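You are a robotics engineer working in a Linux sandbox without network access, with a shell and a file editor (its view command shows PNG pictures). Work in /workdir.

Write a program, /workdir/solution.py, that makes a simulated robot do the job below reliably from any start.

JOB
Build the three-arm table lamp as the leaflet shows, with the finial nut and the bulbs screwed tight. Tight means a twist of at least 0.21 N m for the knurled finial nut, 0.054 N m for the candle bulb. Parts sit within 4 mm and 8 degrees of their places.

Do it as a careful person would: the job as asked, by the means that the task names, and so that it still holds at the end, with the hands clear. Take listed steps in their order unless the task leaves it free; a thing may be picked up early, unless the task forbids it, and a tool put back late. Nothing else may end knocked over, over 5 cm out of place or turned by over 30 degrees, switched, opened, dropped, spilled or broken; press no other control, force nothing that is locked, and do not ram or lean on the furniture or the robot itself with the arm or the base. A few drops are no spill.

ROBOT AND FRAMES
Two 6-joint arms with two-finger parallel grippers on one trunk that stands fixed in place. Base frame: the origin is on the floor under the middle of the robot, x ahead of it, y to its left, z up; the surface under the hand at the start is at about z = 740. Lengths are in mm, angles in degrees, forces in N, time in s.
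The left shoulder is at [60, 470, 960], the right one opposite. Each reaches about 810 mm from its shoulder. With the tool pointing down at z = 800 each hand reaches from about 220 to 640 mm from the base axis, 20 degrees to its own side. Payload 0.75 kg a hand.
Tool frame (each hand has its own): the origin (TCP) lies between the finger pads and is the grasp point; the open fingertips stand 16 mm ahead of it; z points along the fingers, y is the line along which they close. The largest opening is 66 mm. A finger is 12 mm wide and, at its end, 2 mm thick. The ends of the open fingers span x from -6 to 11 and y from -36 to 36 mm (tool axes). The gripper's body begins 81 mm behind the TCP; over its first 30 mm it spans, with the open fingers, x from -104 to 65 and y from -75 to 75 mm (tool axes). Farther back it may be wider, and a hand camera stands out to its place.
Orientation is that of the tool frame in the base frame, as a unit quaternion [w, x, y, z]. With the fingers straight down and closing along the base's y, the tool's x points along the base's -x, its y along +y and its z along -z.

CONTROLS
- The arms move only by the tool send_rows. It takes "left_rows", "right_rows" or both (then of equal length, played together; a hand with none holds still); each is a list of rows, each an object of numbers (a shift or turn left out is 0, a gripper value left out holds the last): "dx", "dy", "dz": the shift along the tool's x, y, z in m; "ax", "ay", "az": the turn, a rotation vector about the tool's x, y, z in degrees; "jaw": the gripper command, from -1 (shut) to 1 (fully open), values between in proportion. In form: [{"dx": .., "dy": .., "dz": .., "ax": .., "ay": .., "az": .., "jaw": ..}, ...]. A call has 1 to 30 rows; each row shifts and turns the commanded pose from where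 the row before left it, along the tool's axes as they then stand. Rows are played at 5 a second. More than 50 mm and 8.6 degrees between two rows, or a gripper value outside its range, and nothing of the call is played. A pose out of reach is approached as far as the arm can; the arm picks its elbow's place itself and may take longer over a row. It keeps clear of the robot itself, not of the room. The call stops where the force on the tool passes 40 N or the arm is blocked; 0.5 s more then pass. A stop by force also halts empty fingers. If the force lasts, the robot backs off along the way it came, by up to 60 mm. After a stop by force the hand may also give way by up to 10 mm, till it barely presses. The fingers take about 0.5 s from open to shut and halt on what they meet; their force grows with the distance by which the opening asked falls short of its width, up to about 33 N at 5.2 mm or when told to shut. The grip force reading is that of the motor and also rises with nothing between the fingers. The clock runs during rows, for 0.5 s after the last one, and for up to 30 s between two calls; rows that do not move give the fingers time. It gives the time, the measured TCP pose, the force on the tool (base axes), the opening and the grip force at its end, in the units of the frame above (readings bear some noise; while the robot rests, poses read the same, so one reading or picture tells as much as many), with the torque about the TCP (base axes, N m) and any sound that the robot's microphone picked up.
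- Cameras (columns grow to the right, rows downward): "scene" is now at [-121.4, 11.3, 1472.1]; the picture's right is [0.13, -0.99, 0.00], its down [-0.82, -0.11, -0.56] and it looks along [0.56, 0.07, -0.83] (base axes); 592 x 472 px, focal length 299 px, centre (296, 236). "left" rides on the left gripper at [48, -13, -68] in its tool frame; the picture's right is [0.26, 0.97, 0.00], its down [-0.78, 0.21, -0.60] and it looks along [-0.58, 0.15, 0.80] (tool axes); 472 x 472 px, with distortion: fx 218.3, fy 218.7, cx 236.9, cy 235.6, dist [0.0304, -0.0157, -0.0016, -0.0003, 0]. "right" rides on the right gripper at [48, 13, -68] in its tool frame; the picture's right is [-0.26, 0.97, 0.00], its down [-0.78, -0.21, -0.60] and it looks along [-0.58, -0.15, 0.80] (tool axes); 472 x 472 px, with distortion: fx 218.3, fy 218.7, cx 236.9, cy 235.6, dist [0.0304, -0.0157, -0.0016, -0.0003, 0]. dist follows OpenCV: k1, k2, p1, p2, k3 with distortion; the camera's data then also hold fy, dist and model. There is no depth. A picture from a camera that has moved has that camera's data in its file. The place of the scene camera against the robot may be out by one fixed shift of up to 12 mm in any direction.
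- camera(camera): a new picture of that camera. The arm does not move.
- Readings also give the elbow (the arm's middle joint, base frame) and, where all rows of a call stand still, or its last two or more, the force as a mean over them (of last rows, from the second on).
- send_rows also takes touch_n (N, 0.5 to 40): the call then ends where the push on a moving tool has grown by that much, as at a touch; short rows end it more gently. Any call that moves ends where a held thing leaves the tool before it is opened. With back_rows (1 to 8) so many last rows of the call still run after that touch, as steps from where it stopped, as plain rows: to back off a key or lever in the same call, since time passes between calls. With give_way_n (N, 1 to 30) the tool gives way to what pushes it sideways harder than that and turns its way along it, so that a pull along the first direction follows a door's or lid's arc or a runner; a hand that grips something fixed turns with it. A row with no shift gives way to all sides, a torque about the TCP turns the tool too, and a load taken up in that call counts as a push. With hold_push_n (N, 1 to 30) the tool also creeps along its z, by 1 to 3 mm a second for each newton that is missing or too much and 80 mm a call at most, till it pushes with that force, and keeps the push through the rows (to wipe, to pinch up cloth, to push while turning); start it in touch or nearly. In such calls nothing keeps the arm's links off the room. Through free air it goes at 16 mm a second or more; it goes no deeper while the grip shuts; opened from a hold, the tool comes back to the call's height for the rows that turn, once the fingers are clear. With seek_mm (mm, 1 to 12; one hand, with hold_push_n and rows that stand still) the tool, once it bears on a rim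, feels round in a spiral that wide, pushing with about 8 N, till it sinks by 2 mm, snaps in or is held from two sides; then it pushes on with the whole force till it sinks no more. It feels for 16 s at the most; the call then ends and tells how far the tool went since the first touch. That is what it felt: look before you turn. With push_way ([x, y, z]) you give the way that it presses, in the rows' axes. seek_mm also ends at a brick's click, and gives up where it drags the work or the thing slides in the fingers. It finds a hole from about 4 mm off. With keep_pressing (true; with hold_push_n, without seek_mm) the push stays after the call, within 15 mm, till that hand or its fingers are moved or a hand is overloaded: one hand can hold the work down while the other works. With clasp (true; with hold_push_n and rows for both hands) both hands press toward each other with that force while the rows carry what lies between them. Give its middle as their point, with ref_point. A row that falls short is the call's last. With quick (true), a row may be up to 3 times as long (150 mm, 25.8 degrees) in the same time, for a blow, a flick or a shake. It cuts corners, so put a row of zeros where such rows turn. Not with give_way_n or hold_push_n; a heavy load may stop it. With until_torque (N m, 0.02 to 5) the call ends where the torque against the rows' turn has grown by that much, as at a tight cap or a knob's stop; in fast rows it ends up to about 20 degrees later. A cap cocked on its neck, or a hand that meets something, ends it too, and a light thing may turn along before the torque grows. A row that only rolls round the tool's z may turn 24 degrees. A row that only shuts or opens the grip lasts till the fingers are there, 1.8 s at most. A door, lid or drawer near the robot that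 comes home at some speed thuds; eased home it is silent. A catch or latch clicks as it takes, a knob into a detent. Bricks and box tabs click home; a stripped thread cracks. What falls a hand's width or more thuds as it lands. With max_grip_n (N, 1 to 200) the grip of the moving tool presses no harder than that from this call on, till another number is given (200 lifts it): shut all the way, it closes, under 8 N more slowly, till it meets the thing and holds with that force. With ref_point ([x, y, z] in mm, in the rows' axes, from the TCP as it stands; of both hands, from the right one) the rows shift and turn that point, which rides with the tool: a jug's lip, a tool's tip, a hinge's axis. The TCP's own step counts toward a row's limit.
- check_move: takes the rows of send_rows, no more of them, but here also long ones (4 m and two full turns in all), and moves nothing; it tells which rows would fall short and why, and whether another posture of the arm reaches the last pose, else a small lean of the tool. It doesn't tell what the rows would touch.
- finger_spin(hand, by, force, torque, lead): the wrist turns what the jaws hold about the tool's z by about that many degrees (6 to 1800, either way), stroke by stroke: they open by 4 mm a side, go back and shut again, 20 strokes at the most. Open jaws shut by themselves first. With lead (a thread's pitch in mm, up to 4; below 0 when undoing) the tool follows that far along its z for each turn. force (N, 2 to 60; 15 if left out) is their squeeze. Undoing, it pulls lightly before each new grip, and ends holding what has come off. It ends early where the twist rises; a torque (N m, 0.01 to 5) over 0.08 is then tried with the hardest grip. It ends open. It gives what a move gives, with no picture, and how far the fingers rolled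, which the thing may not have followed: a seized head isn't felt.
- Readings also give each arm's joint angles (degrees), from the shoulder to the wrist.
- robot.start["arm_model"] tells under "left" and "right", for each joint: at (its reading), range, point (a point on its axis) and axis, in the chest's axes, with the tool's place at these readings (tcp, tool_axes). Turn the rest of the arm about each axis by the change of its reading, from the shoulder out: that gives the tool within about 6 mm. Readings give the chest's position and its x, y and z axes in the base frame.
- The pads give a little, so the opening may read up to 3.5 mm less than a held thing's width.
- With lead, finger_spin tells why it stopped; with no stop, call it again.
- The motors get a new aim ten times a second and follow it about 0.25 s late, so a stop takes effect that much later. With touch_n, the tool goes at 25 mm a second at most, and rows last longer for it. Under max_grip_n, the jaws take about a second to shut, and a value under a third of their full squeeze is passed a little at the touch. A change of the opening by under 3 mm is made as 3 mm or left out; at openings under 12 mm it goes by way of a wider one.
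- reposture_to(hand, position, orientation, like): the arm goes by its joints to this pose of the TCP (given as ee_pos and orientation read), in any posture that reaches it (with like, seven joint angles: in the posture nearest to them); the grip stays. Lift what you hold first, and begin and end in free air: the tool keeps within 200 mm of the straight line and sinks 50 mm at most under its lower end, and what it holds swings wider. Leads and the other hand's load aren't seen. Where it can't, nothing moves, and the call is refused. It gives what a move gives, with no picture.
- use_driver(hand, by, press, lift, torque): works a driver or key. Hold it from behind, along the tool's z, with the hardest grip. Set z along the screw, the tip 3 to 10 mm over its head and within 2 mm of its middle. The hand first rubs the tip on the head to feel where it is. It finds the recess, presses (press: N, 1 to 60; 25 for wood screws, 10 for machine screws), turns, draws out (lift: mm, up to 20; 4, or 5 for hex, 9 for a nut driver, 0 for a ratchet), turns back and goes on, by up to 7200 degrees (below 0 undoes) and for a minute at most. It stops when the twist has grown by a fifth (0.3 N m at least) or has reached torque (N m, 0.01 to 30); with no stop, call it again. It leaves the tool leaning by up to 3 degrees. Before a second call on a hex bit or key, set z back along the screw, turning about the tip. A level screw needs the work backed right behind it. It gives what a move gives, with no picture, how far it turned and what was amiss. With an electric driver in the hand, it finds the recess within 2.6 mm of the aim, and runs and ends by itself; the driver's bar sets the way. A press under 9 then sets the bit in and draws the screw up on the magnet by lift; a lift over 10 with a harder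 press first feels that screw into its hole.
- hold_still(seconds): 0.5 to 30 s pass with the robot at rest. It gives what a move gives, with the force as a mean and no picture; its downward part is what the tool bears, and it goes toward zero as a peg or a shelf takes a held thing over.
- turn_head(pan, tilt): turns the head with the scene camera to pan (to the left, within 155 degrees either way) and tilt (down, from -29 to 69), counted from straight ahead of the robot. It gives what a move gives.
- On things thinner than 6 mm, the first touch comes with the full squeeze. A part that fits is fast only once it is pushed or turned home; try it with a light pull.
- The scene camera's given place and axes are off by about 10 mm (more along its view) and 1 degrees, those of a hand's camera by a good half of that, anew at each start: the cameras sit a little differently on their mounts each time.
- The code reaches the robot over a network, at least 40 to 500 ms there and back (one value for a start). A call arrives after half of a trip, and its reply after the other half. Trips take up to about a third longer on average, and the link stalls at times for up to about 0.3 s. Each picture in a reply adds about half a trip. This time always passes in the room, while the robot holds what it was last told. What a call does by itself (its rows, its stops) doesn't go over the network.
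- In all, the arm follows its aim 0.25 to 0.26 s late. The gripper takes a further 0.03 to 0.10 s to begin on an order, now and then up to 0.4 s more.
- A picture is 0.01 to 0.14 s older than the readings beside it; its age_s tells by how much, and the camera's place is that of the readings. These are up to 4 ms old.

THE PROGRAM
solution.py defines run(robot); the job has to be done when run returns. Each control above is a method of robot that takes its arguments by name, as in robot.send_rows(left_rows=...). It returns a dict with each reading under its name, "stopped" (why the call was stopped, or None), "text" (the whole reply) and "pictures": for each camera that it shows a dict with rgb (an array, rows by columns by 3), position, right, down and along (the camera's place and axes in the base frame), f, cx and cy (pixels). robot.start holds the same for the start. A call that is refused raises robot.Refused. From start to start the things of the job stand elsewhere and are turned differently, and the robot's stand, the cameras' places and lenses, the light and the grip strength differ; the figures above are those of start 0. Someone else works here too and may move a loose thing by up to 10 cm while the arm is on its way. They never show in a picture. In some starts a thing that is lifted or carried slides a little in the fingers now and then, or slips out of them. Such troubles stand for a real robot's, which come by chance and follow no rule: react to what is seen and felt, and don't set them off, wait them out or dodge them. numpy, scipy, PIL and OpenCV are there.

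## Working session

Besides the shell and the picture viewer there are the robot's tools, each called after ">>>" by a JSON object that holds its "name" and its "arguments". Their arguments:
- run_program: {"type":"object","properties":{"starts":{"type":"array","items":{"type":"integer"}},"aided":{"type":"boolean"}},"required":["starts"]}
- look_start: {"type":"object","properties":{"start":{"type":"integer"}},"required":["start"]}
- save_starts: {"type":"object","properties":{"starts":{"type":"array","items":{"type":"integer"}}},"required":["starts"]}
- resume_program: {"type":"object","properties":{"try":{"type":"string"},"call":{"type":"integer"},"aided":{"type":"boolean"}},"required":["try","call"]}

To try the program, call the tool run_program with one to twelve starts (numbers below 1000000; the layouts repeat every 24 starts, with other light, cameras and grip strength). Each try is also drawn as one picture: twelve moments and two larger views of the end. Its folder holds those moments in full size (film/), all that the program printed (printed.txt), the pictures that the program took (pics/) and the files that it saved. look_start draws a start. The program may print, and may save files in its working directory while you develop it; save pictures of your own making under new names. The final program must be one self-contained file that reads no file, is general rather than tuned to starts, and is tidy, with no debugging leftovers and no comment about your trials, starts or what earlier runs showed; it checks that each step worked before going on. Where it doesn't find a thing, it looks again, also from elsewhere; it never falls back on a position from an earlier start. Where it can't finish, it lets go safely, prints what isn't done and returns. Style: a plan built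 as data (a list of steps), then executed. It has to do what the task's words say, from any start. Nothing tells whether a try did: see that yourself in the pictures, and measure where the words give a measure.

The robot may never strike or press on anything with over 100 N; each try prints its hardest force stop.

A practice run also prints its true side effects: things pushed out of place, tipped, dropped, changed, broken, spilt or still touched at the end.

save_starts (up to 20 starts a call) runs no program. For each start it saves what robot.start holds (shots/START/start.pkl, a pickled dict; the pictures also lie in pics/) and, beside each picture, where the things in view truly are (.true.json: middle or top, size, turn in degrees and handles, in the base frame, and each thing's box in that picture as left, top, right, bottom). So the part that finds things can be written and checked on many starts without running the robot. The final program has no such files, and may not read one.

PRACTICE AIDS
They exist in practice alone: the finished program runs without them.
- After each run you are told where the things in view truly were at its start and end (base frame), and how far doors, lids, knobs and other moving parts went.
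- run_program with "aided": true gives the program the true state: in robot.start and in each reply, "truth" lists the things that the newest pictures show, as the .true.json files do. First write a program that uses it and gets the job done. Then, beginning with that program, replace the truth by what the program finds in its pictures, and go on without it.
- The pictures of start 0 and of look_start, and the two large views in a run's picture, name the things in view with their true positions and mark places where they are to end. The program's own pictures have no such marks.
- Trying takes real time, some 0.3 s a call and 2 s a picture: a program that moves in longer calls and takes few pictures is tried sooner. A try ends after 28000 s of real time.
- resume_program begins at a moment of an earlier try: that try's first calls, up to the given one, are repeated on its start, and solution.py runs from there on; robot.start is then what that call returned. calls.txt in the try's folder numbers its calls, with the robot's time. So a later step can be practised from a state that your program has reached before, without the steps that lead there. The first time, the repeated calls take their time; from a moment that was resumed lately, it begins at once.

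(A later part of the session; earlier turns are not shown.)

```bash
cd /workdir/dev; cat src/60_planner*
```

```text
# ------------------------------------------------------------------ planning

# For each part: what it is mounted on, where it sits there, and how far above that it meets its host.
HOLE, SOCKET = 18.0, 82.0
MOUNTS = dict(stem=("foot", (0, 0, 36), 124), bead=("foot", (0, 0, 72), 88), hub=("foot", (0, 0, 102), 58),
              arm=("hub", (HOLE, 0, 27), 20.8), cover=("foot", (0, 0, 136), 24), nut=("foot", (0, 0, 158), 2),
              pan=("arm", (SOCKET, 0, 10), 34), sleeve=("arm", (SOCKET, 0, 13.4), 30.6),
              bulb=("arm", (SOCKET, 0, 39.3), 4.7), shade=("arm", (SOCKET, 0, 13.4), 87))
THIRDS, FACINGS = np.array([0, 120, 240]), np.arange(0, 120, 5)
FOOT_RADIUS, LAMP_RADIUS = 66.0, 116.0
EASY_TRANSFER, STOPOVER_COST = 40.0, 25.0


def excess(value, easy, limit):
    """A cost that begins where a value is no longer easy, and is 10 at its limit."""
    return 10 * np.maximum(0, (value - easy) / (limit - easy)) ** 3


def level_distance(points, others):
    """From each of the points to the nearest of the others, as seen from above."""
    return cKDTree(others[:, :2]).query(points[..., :2])[0]


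def girth(part):
    return length((part.skin - part.middle)[:, :2]).max()


class Planner:
    """Chooses hands, grasps and places.  It moves nothing."""

    def __init__(self, room, hands):
        self.room, self.hands = room, hands
        self.foot = room.of_kind("foot")[0]
        self.shunned = []       # tool poses at which something went wrong

    def spans(self, points):
        """How far the points are from each hand's shoulder, as seen from above."""
        return length((points[..., None, :] - [hand.arm.shoulder for hand in self.hands])[..., :2])

    def nearest_hand(self, point):
        return self.hands[self.spans(point).argmin()]

    def loose(self):
        return [part for part in self.room.besides([self.foot]) if part.host is None]

    # Where the lamp is built.

    def facing_costs(self, sites):
        """For each site and each bearing of the lamp's arms, how hard the sockets are to reach."""
        spans = self.spans(sites[..., None, None, :] + (HOLE + SOCKET) * spin(Z, FACINGS[:, None] + THIRDS)[..., :3, X])
        return (excess(spans.min(-1), 500, 548) + 0.2 * excess(spans.max(-1), 640, 760) + 0.002 * spans.min(-1)).sum(-1)

    def lane(self, sites):
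        return np.linspace(self.foot.pose[:3, 3], sites, 12, axis=-2)

    def blocks(self, part, sites, radius):
        """Whether a part is in the foot's lane to each site, or within a radius of the site."""
        gaps = length((self.lane(sites) - part.middle)[..., :2]) - girth(part)
        return (gaps.min(-1) < FOOT_RADIUS + 8) | (gaps[..., -1] < radius)

    def site(self):
        """Where the foot should stand for a hand to reach the nut and each bulb from straight above."""
        sites = grid_over((320, -260), (600, 260), 6, MAT_TOP).reshape(-1, 3)
        sites = sites[self.room.mat.depth(sites) > 35]
        spans, low = self.spans(sites), self.room.fixed[self.room.fixed[:, Z] < MAT_TOP + 60]
        costs = (self.facing_costs(sites).min(-1) + excess(spans.min(-1), 500, 548) + excess(spans[:, 1], 540, 620)
                 + excess(-self.room.mat.depth(sites), -FOOT_RADIUS - 5, -42)
                 + excess(-level_distance(self.lane(sites), low).min(-1), -FOOT_RADIUS - 30, -FOOT_RADIUS - 8)
                 + 0.01 * length(sites - self.foot.pose[:3, 3])
                 + sum(1.5 * self.blocks(part, sites, LAMP_RADIUS) for part in self.loose() if part.kind != "arm"))
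        return sites[costs.argmin()]

    def built_at(self, site):
        """Points on the lamp as it will stand at the site with its arms."""
        poses = dict(foot=shift(site) @ spin(Z, FACINGS[self.facing_costs(site).argmin(), None]))
        for kind in ("hub", "nut", "arm", "pan"):
            host, seat, _ = MOUNTS[kind]
            poses[kind] = poses[host] @ spin(Z, THIRDS if kind == "arm" else 0) @ shift(seat)
        return np.vstack([points for kind in poses for points in carried(poses[kind], SHAPES[kind].skin)])

    def later_points(self, part, site):
        """What will stand round a part once the lamp has its arms."""
        gone = [part, *self.room.family(self.foot), *self.room.of_kind("arm"), *self.room.of_kind("hub")]
        return np.vstack([self.room.points(gone), self.built_at(site)])

    def later_cost(self, part, pose, site):
        """How hard it will be to take the part from this pose then."""
        hands = [self.nearest_hand(site)] if part.kind == "nut" else self.hands
        ways = self.ways_to_take(part, pose, Obstacles(self.later_points(part, site), self.room.floor), hands, part.kind == "nut")
        return best_transfer(grasps_of(part.kind), ways, ways, 360, 100).cost / 2

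    def in_the_way(self, part, site):
        """Whether a loose part would be hard to take once the lamp has its arms."""
        at_risk = part.kind == "nut" or part.kind not in ("hub", "arm") and self.blocks(part, site, 280)
        return at_risk and self.later_cost(part, part.pose, site) > 15

    def place_aside(self, part, site):
        """A place on the mat where the part is out of the way and easy to take."""
        swept = carried(shift(self.lane(site)), self.foot.shape.skin[::9])
        taken, options = np.vstack([self.room.points([part]), self.built_at(site), *swept]), []
        hands = [self.spans(site).argmin()] if part.kind == "nut" else [0, 1]
        for goal in self.free_places(part, taken, lambda spots: 0.02 * length(spots - site) + 0.01 * length(
                spots - part.middle) + excess(self.spans(spots)[:, hands].min(-1), 510, 610)):
            later = self.later_cost(part, goal.pose, site)
            if later < 14:
                options.append((later + min(self.direct(part, goal).cost, EASY_TRANSFER + STOPOVER_COST), goal))
                if options[-1][0] < 20 or len(options) == 5:
                    break
        if not options:
            raise Trouble(f"no room to set the {part.kind} aside")
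        return min(options, key=lambda option: option[0])[1]

    def free_places(self, part, taken, dislike):
        """Places on the mat that are clear of the taken points, the better ones first."""
        spots = grid_over((215, -450), (660, 450), 10, MAT_TOP).reshape(-1, 3)
        seats = [] if part.kind == "bulb" else [np.eye(4)]
        if part.kind == "bulb" or part.pose[Z, Z] < 0.5 and part.kind != "pan":
            lying = shift(0, 0, part.shape.box[1, X]) @ spin(Z, SPINS[::9]) @ spin(Y, 90) @ shift(-part.shape.middle)
            seats += list(lying)
        radius = length(carried(seats[-1], part.shape.skin)[:, :2]).max()
        room = level_distance(spots, taken[::3]) - radius
        costs = np.where((room > 10) & (self.room.mat.depth(spots) > radius + 6), dislike(spots) + excess(-room, -50, -10), np.inf)
        for _ in range(24):
            if np.isfinite(costs.min()):
                spot = spots[costs.argmin()]
                costs[length(spots - spot) < 35] = np.inf
                yield from (Goal(None, shift(spot) @ seat) for seat in seats)

    # Where the parts go.

    def mounted(self, kind):
        return [part for part in self.room.family(self.foot) if part.kind == kind]

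    def spare(self, kind):
        """The parts of a kind that are still to be mounted, or the one that is in a hand."""
        spare = [part for part in self.room.of_kind(kind) if part not in self.mounted(kind)]
        return [part for part in spare if part.host in self.hands] or spare

    def goals(self, kind):
        """The places on the lamp that may be filled next by a part of this kind."""
        host_kind, seat, entry = MOUNTS[kind]
        hosts, mounted = self.mounted(host_kind), self.mounted(kind)
        if host_kind == "arm":
            supply = self.nearest_hand(np.mean([part.middle for part in self.spare(kind)], 0))
            free = [arm for arm in hosts if not any(part.host is arm for part in mounted)]
            return [Goal(max(free, key=lambda arm: length(carried(arm.pose, seat) - supply.arm.shoulder)), shift(seat), entry)]
        if kind == "arm":
            return [Goal(hosts[0], spin(Z, turn) @ shift(seat), entry, 360) for turn in THIRDS
                    if all(abs(wrapped(turn - bearing(arm.seat[:3, 3]))) > 60 for arm in mounted)]
        if kind == "hub":
            return [Goal(self.foot, shift(seat) @ spin(Z, self.turn_to_face(self.foot)), entry, 120)]
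        return [Goal(self.foot, shift(seat), entry, turn=-220 if kind == "nut" else 0)]

    def turn_to_face(self, part):
        """How far a part on the lamp's rod is from the bearing at which the hands reach all sockets best."""
        costs = self.facing_costs(self.foot.pose[:3, 3])
        return wrapped(FACINGS[costs.argmin()] - bearing(part.pose[:3, X]), 120)

    def choose(self, kind):
        """The easiest of the spare parts of a kind, with its goal and what taking it there costs."""
        return min([(self.direct(part, goal).cost, part, goal) for part in self.spare(kind) for goal in self.goals(kind)],
                   key=lambda option: option[0])

    def turn_for_arm(self):
        """How far to turn the hub so that the next arm goes in easily."""
        hub, costs = self.mounted("hub")[0], {}
        seat = hub.seat
        for turn in (0, -30, 30, -60, 60, -90, 90, -120, 120):
            if min(costs.values(), default=np.inf) > 18 + abs(turn) / 20:
                hub.seat = seat @ spin(Z, turn)
                costs[turn] = self.choose("arm")[0] + (turn != 0) * (12 + abs(turn) / 20)
        hub.seat = seat
        return min(costs, key=costs.get)

    # How they get there.

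    def ways_to_take(self, part, pose, obstacles, hands=None, upright=False):
        return Ways(hands or self.hands, taking(pose @ grasps_of(part.kind)), GRIPS[part.kind].width, obstacles,
                    0.9 if upright else 0.08, self.shunned)

    def ways_to_give(self, part, goal, grasps, hands):
        return Ways(hands, giving(goal.pose @ grasps, goal), GRIPS[part.kind].width, self.room.obstacles([part]),
                    1.5 if goal.turn else 0.04, self.shunned)

    def direct(self, part, goal, ceiling=np.inf):
        """The best transfer of a part, from the hand or from where it lies, straight to a goal."""
        if part.host in self.hands:
            grasps = spin(Z, SPINS)[None] @ inverse(part.seat)
            return best_transfer(grasps, None, self.ways_to_give(part, goal, grasps, [part.host]), goal.period, ceiling)
        grasps, take = grasps_of(part.kind), self.ways_to_take(part, part.pose, self.room.obstacles([part]))
        return best_transfer(grasps, take, self.ways_to_give(part, goal, grasps, self.hands), goal.period, ceiling)

    def next_leg(self, part, goal):
        """How to move a part toward a goal, and where to: there, or to a place where it can be taken anew."""
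        best, leg = self.direct(part, goal), goal
        if best.cost > EASY_TRANSFER and part.kind != "arm":
            grasps, obstacles, total = grasps_of(part.kind), self.room.obstacles([part]), best.cost
            give = self.ways_to_give(part, goal, grasps, self.hands)
            hands = self.spans(part.middle).argmin(), self.spans(goal.pose[:3, 3]).argmin()
            for stop in self.free_places(part, self.room.points([part]), lambda spots: excess(
                    self.spans(spots)[:, hands], 480, 680).sum(1) + 0.01 * length(spots - part.middle)):
                first = self.direct(part, stop, total - STOPOVER_COST)
                if first.hand:
                    take = self.ways_to_take(part, stop.pose, obstacles)
                    second = best_transfer(grasps, take, give, goal.period, total - STOPOVER_COST - first.cost)
                    if second.hand:
                        best, leg, total = first, stop, first.cost + second.cost + STOPOVER_COST
                if total < STOPOVER_COST + EASY_TRANSFER and leg is not goal:
                    break
        if not best.hand:
            raise Trouble(f"no way to bring the {part.kind} to its place")
        return best, leg

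    def handle(self, handles, moved, motions):
        """By which of the handles, and how, a hand can take part of the lamp through a row of motions."""
        obstacles, options = self.room.obstacles(self.room.family(moved)), []
        for part in handles:
            T = part.pose @ grasps_of(part.kind)
            stops = [backed(T, 65), backed(T, 30), *(motion @ T for motion in motions[::4]), backed(motions[-1] @ T, 50)]
            ways = Ways(self.hands, [(pose, 0) for pose in stops], GRIPS[part.kind].width, obstacles, 0.08, self.shunned)
            options.append((part, best_transfer(grasps_of(part.kind), ways, ways, 360)))
        part, transfer = min(options, key=lambda option: option[1].cost)
        if not transfer.hand:
            raise Trouble(f"no way to move the {moved.kind}")
        return part, transfer

    # Where to look from.

    def viewpoint(self, hand, view, goal, T):
        """A pose near T from which the camera sees, past the held part, what that is to be put on."""
        part, entry = hand.load, carried(goal.pose, UP * goal.entry)
        marks = goal.host.skin[np.argsort(length(goal.host.skin - entry))[:150:3]]
        offsets = np.array([0, 15, -15, 30, -30, 45, -45])
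        poses = shift(np.outer(offsets, unit(np.cross(T[:3, Y], UP)))) @ T
        joints = hand.arm.joints_for(poses)
        usable = np.isfinite(strain(joints))
        usable[usable] = self.room.obstacles([part]).gap(hand.arm, joints[usable], hand.opening, part.seat_skin) > 10
        shown = []
        for points in carried(view.tool @ inverse(poses), marks):
            shown.append(np.mean(view.shows(view.pixels(points)) & ~hidden(view.eye, points, part.shape, view.tool @ part.seat)))
        return poses[np.argmax(usable * (1 + np.array(shown) - 0.005 * np.abs(offsets)))]

    def outlooks(self, hand, point, count, distance=150):
        """Postures from which the camera sees a point from different sides."""
        leans = np.arange(-45, 46, 15)[:, None]
        poses = (shift(point) @ spin(Z, SPINS[::3]) @ spin(Y, leans + 180) @ shift(0.45 * distance, 0, -distance)).reshape(-1, 4, 4)
        joints = hand.arm.joints_for(poses)
        joints = joints[strain(joints) < 4]
        if len(joints):
            joints = joints[self.room.obstacles().gap(hand.arm, joints, FULL_OPENING) > 25]
        eyes, chosen = hand.arm.camera(joints, hand.arm.errors)[:, :3, 3], []
        worth = 150 - angle_between(eyes - point, UP)
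        for _ in range(min(count, len(joints))):
            chosen.append(np.argmax(worth - 0.08 * effort(joints, joints[chosen[-1]] if chosen else hand.joints)))
            worth = np.minimum(worth, length(eyes - eyes[chosen[-1]]))
        return joints[chosen]
```

```bash
cd /workdir/dev; cat src/70_job*
```

```text
# ------------------------------------------------------------------ handling the parts

# Joint angles, the same for either arm: well above the table, and from which the cameras see all of it.
PARKED = np.array([0.0, -22.0, 108.0, 0.0, 94.0, 0.0])
SURVEY = np.array([[17, -5, 119, -35, 51, -132], [25, 27, 69, -32, 95, -71], [36, 8, 98, -29, 85, -69],
                   [16, 43, 36, 23, 114, -50], [-25, -4, 111, 37, 85, -4], [30, 22, 70, 18, 82, -7],
                   [59, -10, 112, -20, 86, 7], [44, 13, 84, -8, 74, 25], [26, 32, 65, 37, 98, 27],
                   [22, 21, 88, 61, 50, 77], [24, 39, 51, 41, 87, 99], [34, 10, 96, 33, 48, 138]], float)
SEEN, WELL_SEEN = 0.25, 0.4                                              # shares of a part's lines that must show
AIMS = [(0, 0, 0), (0, 0, 0), (1.8, 0, 0), (-0.9, 1.6, 0), (-0.9, -1.6, 0)]   # where to try when a part won't go on


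class Worker:
    """Finds, takes and puts down parts, and checks each of these by sight and feel."""

    def __init__(self, robot):
        self.hands = [Hand(robot, side) for side in ("left", "right")]
        self.room = self.planner = self.foot = None
        self.attempt = None     # the tool pose at which a hand last set out to take or leave something

    # Getting about.

    def swing(self, hand, joints, opening=None):
        obstacles, load = self.room.obstacles([hand.load]), hand.load and hand.load.seat_skin
        hand.swing(plan_route(hand.arm, hand.joints, joints, lambda way: obstacles.gap(hand.arm, way, hand.opening, load)),
                   opening)

    def park(self, hand):
        if effort(hand.joints, PARKED) > 40:
            self.swing(hand, PARKED)

    def travel(self, hand, joints, opening=None):
        """Takes a hand to a posture, with the other one out of its way."""
        if np.isnan(joints).any():
            raise Trouble(f"the {hand.side} hand can't reach there")
        self.park(self.hands[hand is self.hands[0]])
        self.swing(hand, joints, opening)

    def back_out(self, hand, speed=0.4):
        way_out, hand.way_out = hand.way_out, None
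        if way_out is not None:
            hand.glide(way_out, speed)

    # Looking.

    def look_from(self, hand, postures):
        views = []
        for joints in postures:
            try:
                self.travel(hand, joints, FULL_OPENING)
            except Trouble:
                continue
            views.append(hand.look())
        return views

    def search(self, part):
        """Looks for a part that isn't where it was: first near there, then all over the table."""
        near = np.array([*part.middle[:2], MAT_TOP])
        hand = self.planner.nearest_hand(near)
        views = self.look_from(hand, self.planner.outlooks(hand, near, 5, 190))
        for patch, enough in (((near - 150, near + 150), WELL_SEEN + 0.05), (WORK_SPACE, 0)):
            if patch is WORK_SPACE:
                views += [view for hand in self.hands for view in self.look_from(hand, SURVEY)]
            known = self.room.besides(self.room.family(part))
            found = Volume(views, self.room.mat, *patch).find([part.kind], known, self.room.fixed, [RESTS])
            if found and found[0].support > enough:
                part.put(found[0].pose, None)
                part.lost = False
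                return
        raise Trouble(f"the {part.kind} isn't to be found")

    def locate(self, part, views):
        """Measures a part that lies on the table."""
        tilt = 0.3 if part.pose[Z, Z] > 0.995 else 5
        spread = [3, 3, 1 if tilt < 1 else 3, tilt, tilt, 3 if part.kind in ("hub", "arm") else 0]
        axes, family = part.pose @ shift(part.shape.middle), self.room.family(part)
        leaps = [np.r_[leap[:3] @ axes[:3, :3], 0, 0, 0] for leap in leaps_along((X, (-9, 0, 9)), (Y, (-9, 0, 9)))]
        found = best_fit(family, views, axes, spread, self.room.besides(family), leaps, WELL_SEEN)
        if found.support < SEEN:
            part.lost = True
            raise Trouble(f"the {part.kind} isn't where it was")
        part.move(found.motion)

    def locate_lamp(self, views, point, host=None, turns=()):
        """Measures the lamp, most exactly at this point, and then the host's play on it."""
        lamp, axes = self.room.family(self.foot), shift(point)
        turning = 1.5 if any(part.kind == "hub" for part in lamp) else 0
        leaps = [to_step(inverse(axes) @ turned_about(self.foot.middle, turn) @ axes) for turn in turns]
        found = best_fit(lamp, views, axes, [2, 2, 1.5, 0.4, 0.4, turning], self.room.besides(lamp),
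                         leaps or leaps_along((X, (-8, 0, 8)), (Y, (-8, 0, 8))), 1 if leaps else WELL_SEEN - 0.1)
        self.foot.move(axes @ from_step(found.step * [1, 1, 1, 0, 0, 1]) @ inverse(axes))
        if host not in (None, self.foot):
            family = self.room.family(host)
            spread = [0.4, 0.4, 0.4, 0.8, 0.8, 2] if host.kind == "hub" else [0.3, 0.3, 0.4, 0, 0.4, 1.5]
            host.move(fit(family, views, host.pose, spread, self.room.besides(family), (3, 1.5, 1.2)).motion)
        return found.support

    def examine(self, hand):
        """Measures how the held part sits in the fingers.  Returns the picture."""
        part, view = hand.load, hand.look()
        if hand.opening < GRIPS[part.kind].width * 0.6:
            raise Trouble(f"the {part.kind} has left the fingers")
        axes = hand.pose @ shift(FINGERTIP - UP * GRIPS[part.kind].depth)
        found = best_fit([part], [view], axes, [1.5, 0.5, 1.5, 1, 3, 1], self.room.besides([part]),
                         leaps_along((X, (-5, 0, 5)), (Z, (-5, 0, 5)), (4, (-12, 0, 12))), WELL_SEEN)
        if found.support > SEEN:
            part.move(found.motion)
        return view

    # Taking and putting down.

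    def close_on(self, part, transfer):
        """Comes up to a part, measuring it on the way, and grips it."""
        hand, grip, views = transfer.hand, GRIPS[part.kind], []
        self.attempt = part.pose @ transfer.grasp
        self.travel(hand, hand.arm.joints_for(backed(self.attempt, 65)), transfer.openings[0])
        hand.way_out = hand.pose
        for distance in (30, 10, 0):
            views.append(hand.look())
            if part in self.room.family(self.foot):
                self.locate_lamp(views[-2:], carried(part.pose, UP * grip.height), part)
            else:
                self.locate(part, views)
            hand.glide(backed(part.pose @ transfer.grasp, distance), free=distance > 0)
        hand.shut(grip.force)
        if not -5 < hand.opening - grip.width < 3.5:
            hand.open(transfer.openings[0])
            raise Trouble(f"the fingers didn't close on the {part.kind}")

    def take(self, part, transfer):
        hand = transfer.hand
        self.close_on(part, transfer)
        part.put(part.pose, hand)
        hand.load, hand.way_out = part, raised(hand.pose, 45)
        self.back_out(hand, 0.15)
        return self.examine(hand)

    def let_go(self, hand, opening):
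        hand.glide(hand.pose, free=False)
        hand.open(opening)
        hand.load, hand.way_out = None, backed(hand.pose, 50)
        self.back_out(hand)

    def set_down(self, hand, goal, opening):
        """Puts the held part on the mat."""
        part = hand.load
        self.travel(hand, hand.arm.joints_for(raised(goal.pose, 32) @ inverse(part.seat)))
        self.examine(hand)
        hand.way_out = hand.pose
        hand.glide(raised(goal.pose, 10) @ inverse(part.seat))
        hand.glide(raised(goal.pose, -3) @ inverse(part.seat), 0.12, free=False)
        self.examine(hand)
        part.put(shift((part.pose - goal.pose)[:3, 3] * [1, 1, 0]) @ goal.pose, None)
        self.let_go(hand, opening)
        self.locate(part, [hand.look()])

    def put_on(self, hand, goal, opening):
        """Lowers the held part onto its seat on the lamp, and turns it there if it is to be turned."""
        part = hand.load

        def at(height, aim=(0, 0, 0)):
            return shift(aim) @ raised(goal.pose, height) @ inverse(part.seat)

        def measure():
            views.append(self.examine(hand))
            self.locate_lamp(views[:1] + views[1:][-1:], carried(goal.pose, UP * goal.entry), goal.host)
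            return (part.pose - goal.pose)[:3, 3]

        views, viewpoint = [], self.planner.viewpoint(hand, hand.view, goal, at(goal.entry + 32))
        self.travel(hand, hand.arm.joints_for(viewpoint))
        measure()
        hand.glide(at(goal.entry + 28))
        for aim in AIMS:
            hand.way_out = at(goal.entry + 24)
            for above in (13, 4):
                hand.glide(at(goal.entry + above, aim))
                measure()
            hand.glide(at(max(goal.entry - 10, -4), aim), 0.1, free=False)
            off = measure()
            if goal.entry > 6 and off[Z] < goal.entry - 4:
                hand.glide(at(-4), 0.12 if goal.entry < 40 else 0.2, free=False)
                off = measure()
            if off[Z] < 2.5 and length(off[:2]) < 3:
                break
            self.back_out(hand, 0.2)
        else:
            raise Trouble(f"the {part.kind} won't go on")
        if goal.turn:
            hand.twirl(goal.pose[:3, 3], goal.turn, -1, 0.4)
        part.put(goal.pose, goal.host)
        self.let_go(hand, opening)
        self.confirm(part, hand.look())

    def confirm(self, part, view):
        """Checks that a part which has been let go sits on its seat."""
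        self.locate_lamp([view], part.middle, part.host)
        found = fit([part], [view], part.pose, [1.5, 1.5, 2, 2, 2, 2 * (part.kind in ("hub", "arm"))], self.room.besides([part]))
        if part.kind in ("hub", "arm"):
            part.move(turned_about(part.pose[:3, 3], found.step[5]))

    def bring(self, part, goal):
        """Takes a part to its goal, by way of the mat if no one grasp serves at both ends."""
        for _ in range(3):
            if part.host not in self.hands:
                self.take(part, self.planner.next_leg(part, goal)[0])
            transfer, leg = self.planner.next_leg(part, goal)
            turned = replace(leg, seat=leg.seat @ spin(Z, transfer.spin))
            self.attempt = turned.pose @ transfer.grasp
            (self.put_on if leg.host else self.set_down)(transfer.hand, turned, transfer.openings[1])
            if leg is goal:
                return
        raise Trouble(f"the {part.kind} doesn't get to its place")

    def shove(self, handles, moved, motions, speed):
        """Grips the lamp by one of the handles, and takes a part of it through a row of motions."""
        handle, transfer = self.planner.handle(handles, moved, motions)
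        hand = transfer.hand
        self.close_on(handle, transfer)
        try:
            hand.trace(motions[1:] @ hand.pose, speed, free=False)
            moved.move(motions[-1])
        finally:
            self.let_go(hand, transfer.openings[1])
        self.locate_lamp([hand.look()], handle.middle, moved)

    def shun_attempt(self):
        if self.attempt is not None:
            self.planner.shunned.append(self.attempt)
        self.attempt = None

    def regroup(self):
        """After trouble: backs out of tight places, and notes what has left the fingers."""
        for hand in self.hands:
            if hand.load and hand.opening < GRIPS[hand.load.kind].width * 0.6:
                hand.load.put(hand.load.pose, None)
                hand.load.lost, hand.load = True, None
            self.back_out(hand, 0.25)
        for part in self.room.parts:
            if part.lost:
                self.search(part)


# ------------------------------------------------------------------ the job

@dataclass
class Thread:
    pitch: float
    home: float             # the part's height on its host when it is tight
    tips: float             # how high on the part the fingertips hold it
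    force: float
    twist: float            # what it is tightened to, in N m
    stiffness: float        # how fast the twist grows at most, in N m per degree


THREADS = dict(nut=Thread(1.25, 150, 3, 200, 0.28, 0.0045), bulb=Thread(2.8, 30.6, 31, 14, 0.1, 0.0014))
STROKE = 280.0


class Job(Worker):
    """The steps of the plan.  Each can be begun anew after trouble, and does only what is left of it."""

    site = None

    def survey(self):
        """Looks all over the table with both hands, calibrates the arms from these pictures and finds the parts."""
        views = []
        for joints, hand in itertools.product(SURVEY, self.hands):
            hand.swing([joints], FULL_OPENING)
            views.append(hand.look())
        arms = [hand.arm for hand in self.hands]
        spots = calibrate(arms, views)
        for arm in arms:
            balance_colours(arm, views)
        mat, leaflet = Mat(views), leaflet_points(views, spots)
        volume = Volume(views, mat, *WORK_SPACE)
        parts = volume.find(list(Counter(COUNTS).elements()), [], leaflet, FINDING)
        standing = [part for part in parts if part.kind not in ("arm", "shade") and part.pose[Z, Z] > 0.99]
        bottoms = np.array([part.pose[:3, 3] for part in standing])
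        level = levelling(bottoms, mat.floor(bottoms), (4, 2, 1))
        for arm in arms:
            arm.level = level @ arm.level
        for part in parts:
            part.move(level)
        missing = Counter(COUNTS) - Counter(part.kind for part in parts)
        if missing["foot"]:
            raise Trouble("the foot isn't to be found")
        racks = [carried(shift(*part.pose[:2, 3], MAT_TOP) @ spin(Z, bearing(part.pose[:3, X])), SHAPES["rack"].skin)
                 for part in parts if part.kind == "arm"]
        fixed = np.vstack([leaflet, volume.cloths(parts), *racks])
        parts += [Part(kind, shift(bottoms.mean(0)), lost=True) for kind in missing.elements()]
        self.room = Room(mat, parts, fixed)
        self.planner = Planner(self.room, self.hands)
        self.foot = self.planner.foot

    def mount(self, kind, count=1):
        """Sees to it that so many parts of this kind sit on the lamp."""
        if len(self.planner.mounted(kind)) < count:
            if kind == "arm" and count > 1 and not any(hand.load for hand in self.hands):
                self.turn_hub(self.planner.turn_for_arm())
            self.bring(*self.planner.choose(kind)[1:])

    def set_aside(self, needs_moving):
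        for part in [hand.load for hand in self.hands if hand.load] + self.planner.loose():
            if part.host or needs_moving(part):
                self.bring(part, self.planner.place_aside(part, self.site))

    def draw_foot(self):
        """Clears a lane, and slides the foot by its rod to where the hands reach over the whole lamp."""
        if self.site is None:
            self.site = self.planner.site()
        self.set_aside(lambda part: part.kind != "arm" and self.planner.blocks(part, self.site, FOOT_RADIUS + 25))
        for _ in range(3):
            way = (self.site - self.foot.pose[:3, 3]) * [1, 1, 0]
            if length(way) > 7:
                self.shove([self.foot], self.foot, shift(np.linspace(0, way, 29)), 0.2)
        self.site = self.foot.pose[:3, 3]

    def make_room(self):
        """Sets aside what would be hard to take once the lamp has its arms."""
        self.set_aside(lambda part: self.planner.in_the_way(part, self.site))

    def turn_hub(self, turn):
        if abs(turn) > 5:
            motions = turned_about(self.foot.pose[:3, 3], np.linspace(0, turn, 29))
            self.shove(self.planner.mounted("arm"), self.planner.mounted("hub")[0], motions, 0.4)

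    def face_arms(self):
        self.turn_hub(self.planner.turn_to_face(self.planner.mounted("hub")[0]))

    def tighten(self, kind):
        """Screws home the part of this kind that was put on last, stroke by stroke."""
        for part in self.room.family(self.foot):
            if part.kind == kind and not part.tight:
                self.screw(part, THREADS[kind])

    def screw(self, part, thread):
        hand, opening = self.planner.nearest_hand(part.middle), GRIPS[part.kind].width + 12
        grasps = spin(Z, np.arange(0, 360, 5)) @ shift(0, 0, thread.tips) @ spin(X, 180) @ shift(-FINGERTIP)
        rolls = hand.arm.joints_for(shift(part.pose[:3, 3]) @ grasps)[:, 5] * hand.arm.signs[5]
        if np.isnan(rolls).all():
            raise Trouble(f"the {part.kind} is out of reach from above")
        grasp, twists = grasps[np.nanargmin(np.abs(rolls + STROKE / 2))], []
        self.travel(hand, hand.arm.joints_for(withdrawn(shift(part.pose[:3, 3]) @ grasp, hand)), FULL_OPENING)
        for _ in range(int((part.seat[Z, 3] - thread.home) / thread.pitch * 360 / STROKE) + 5):
            self.follow_thread(part, thread, hand.look())
            hand.glide(shift(part.pose[:3, 3]) @ grasp)
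            hand.shut(thread.force)
            try:
                turned = self.stroke(hand, part, thread, twists)
            finally:
                hand.open(opening)
                hand.way_out = withdrawn(hand.pose, hand)
            if part.tight:
                hand.open(FULL_OPENING)
                self.back_out(hand)
                self.locate_lamp([hand.look()], part.middle, turns=range(-30, 11, 8))
                return
            hand.twirl(part.pose[:3, 3], turned, free=True)
            hand.way_out = withdrawn(hand.pose, hand)
        raise Trouble(f"the {part.kind} doesn't get tight")

    def follow_thread(self, part, thread, view):
        """Measures how far down its thread the part has come."""
        self.locate_lamp([view], part.middle, part.host)
        found = fit([part], [view], part.pose, [0.3, 0.3, 0.7, 0, 0, 0], self.room.besides([part]), (4, 2, 1.2))
        part.seat = raised(part.seat, max(found.step[Z], thread.home - part.seat[Z, 3]))

    def stroke(self, hand, part, thread, twists):
        """Turns the gripped part clockwise, by less the more it resists.  Returns how far it has turned it."""
        turned, twist = 0.0, 0.0
        centre = carried(hand.pose, (inverse(hand.pose) @ part.pose)[:3, 3] * [1, 0, 1])
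        while turned < STROKE - 8 and not part.tight:
            turn = min(np.clip((thread.twist - twist) / thread.stiffness, 10, 70), STROKE - turned)
            sinking = min(thread.pitch * turn / 360, part.seat[Z, 3] - thread.home)
            hand.twirl(centre, -turn, -sinking)
            part.seat, turned = raised(part.seat, -sinking), turned + turn
            twists.append(-hand.twist)
            twist = twists[-1] - min(np.median(twists), 0.05)
            part.tight = twist > thread.twist - 0.01 and part.seat[Z, 3] < thread.home + 3
        return turned

    def finish(self):
        for hand in self.hands:
            self.park(hand)

    def give_up(self):
        """Puts down what the hands hold, and takes them clear."""
        for hand in self.hands:
            if hand.load:
                self.bring(hand.load, self.planner.place_aside(hand.load, self.foot.pose[:3, 3]))
        self.finish()


PLAN = [("survey",), ("mount", "stem"), ("mount", "bead"), ("draw_foot",), ("make_room",), ("mount", "hub"),
        *[("mount", "arm", count) for count in (1, 2, 3)], ("face_arms",), ("mount", "cover"), ("mount", "nut"), ("tighten", "nut"),
        *[("mount", kind, count) for kind in ("pan", "sleeve") for count in (1, 2, 3)],
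        *[step for count in (1, 2, 3) for step in (("mount", "bulb", count), ("tighten", "bulb"))],
        *[("mount", "shade", count) for count in (1, 2, 3)], ("finish",)]
ATTEMPTS = 6


def carry_out(job, step):
    """Tries a step till it has worked."""
    for _ in range(ATTEMPTS):
        try:
            if job.room:
                job.regroup()
            getattr(job, step[0])(*step[1:])
            return True
        except Trouble as trouble:
            print("At", *step, "-", trouble)
            job.shun_attempt()
    return False


def run(robot):
    job = Job(robot)
    for number, step in enumerate(PLAN):
        if not carry_out(job, step):
            print("Not done:", "; ".join(" ".join(map(str, left)) for left in PLAN[number:]))
            if job.room:
                carry_out(job, ("give_up",))
            return
    print("The lamp is built.")
```

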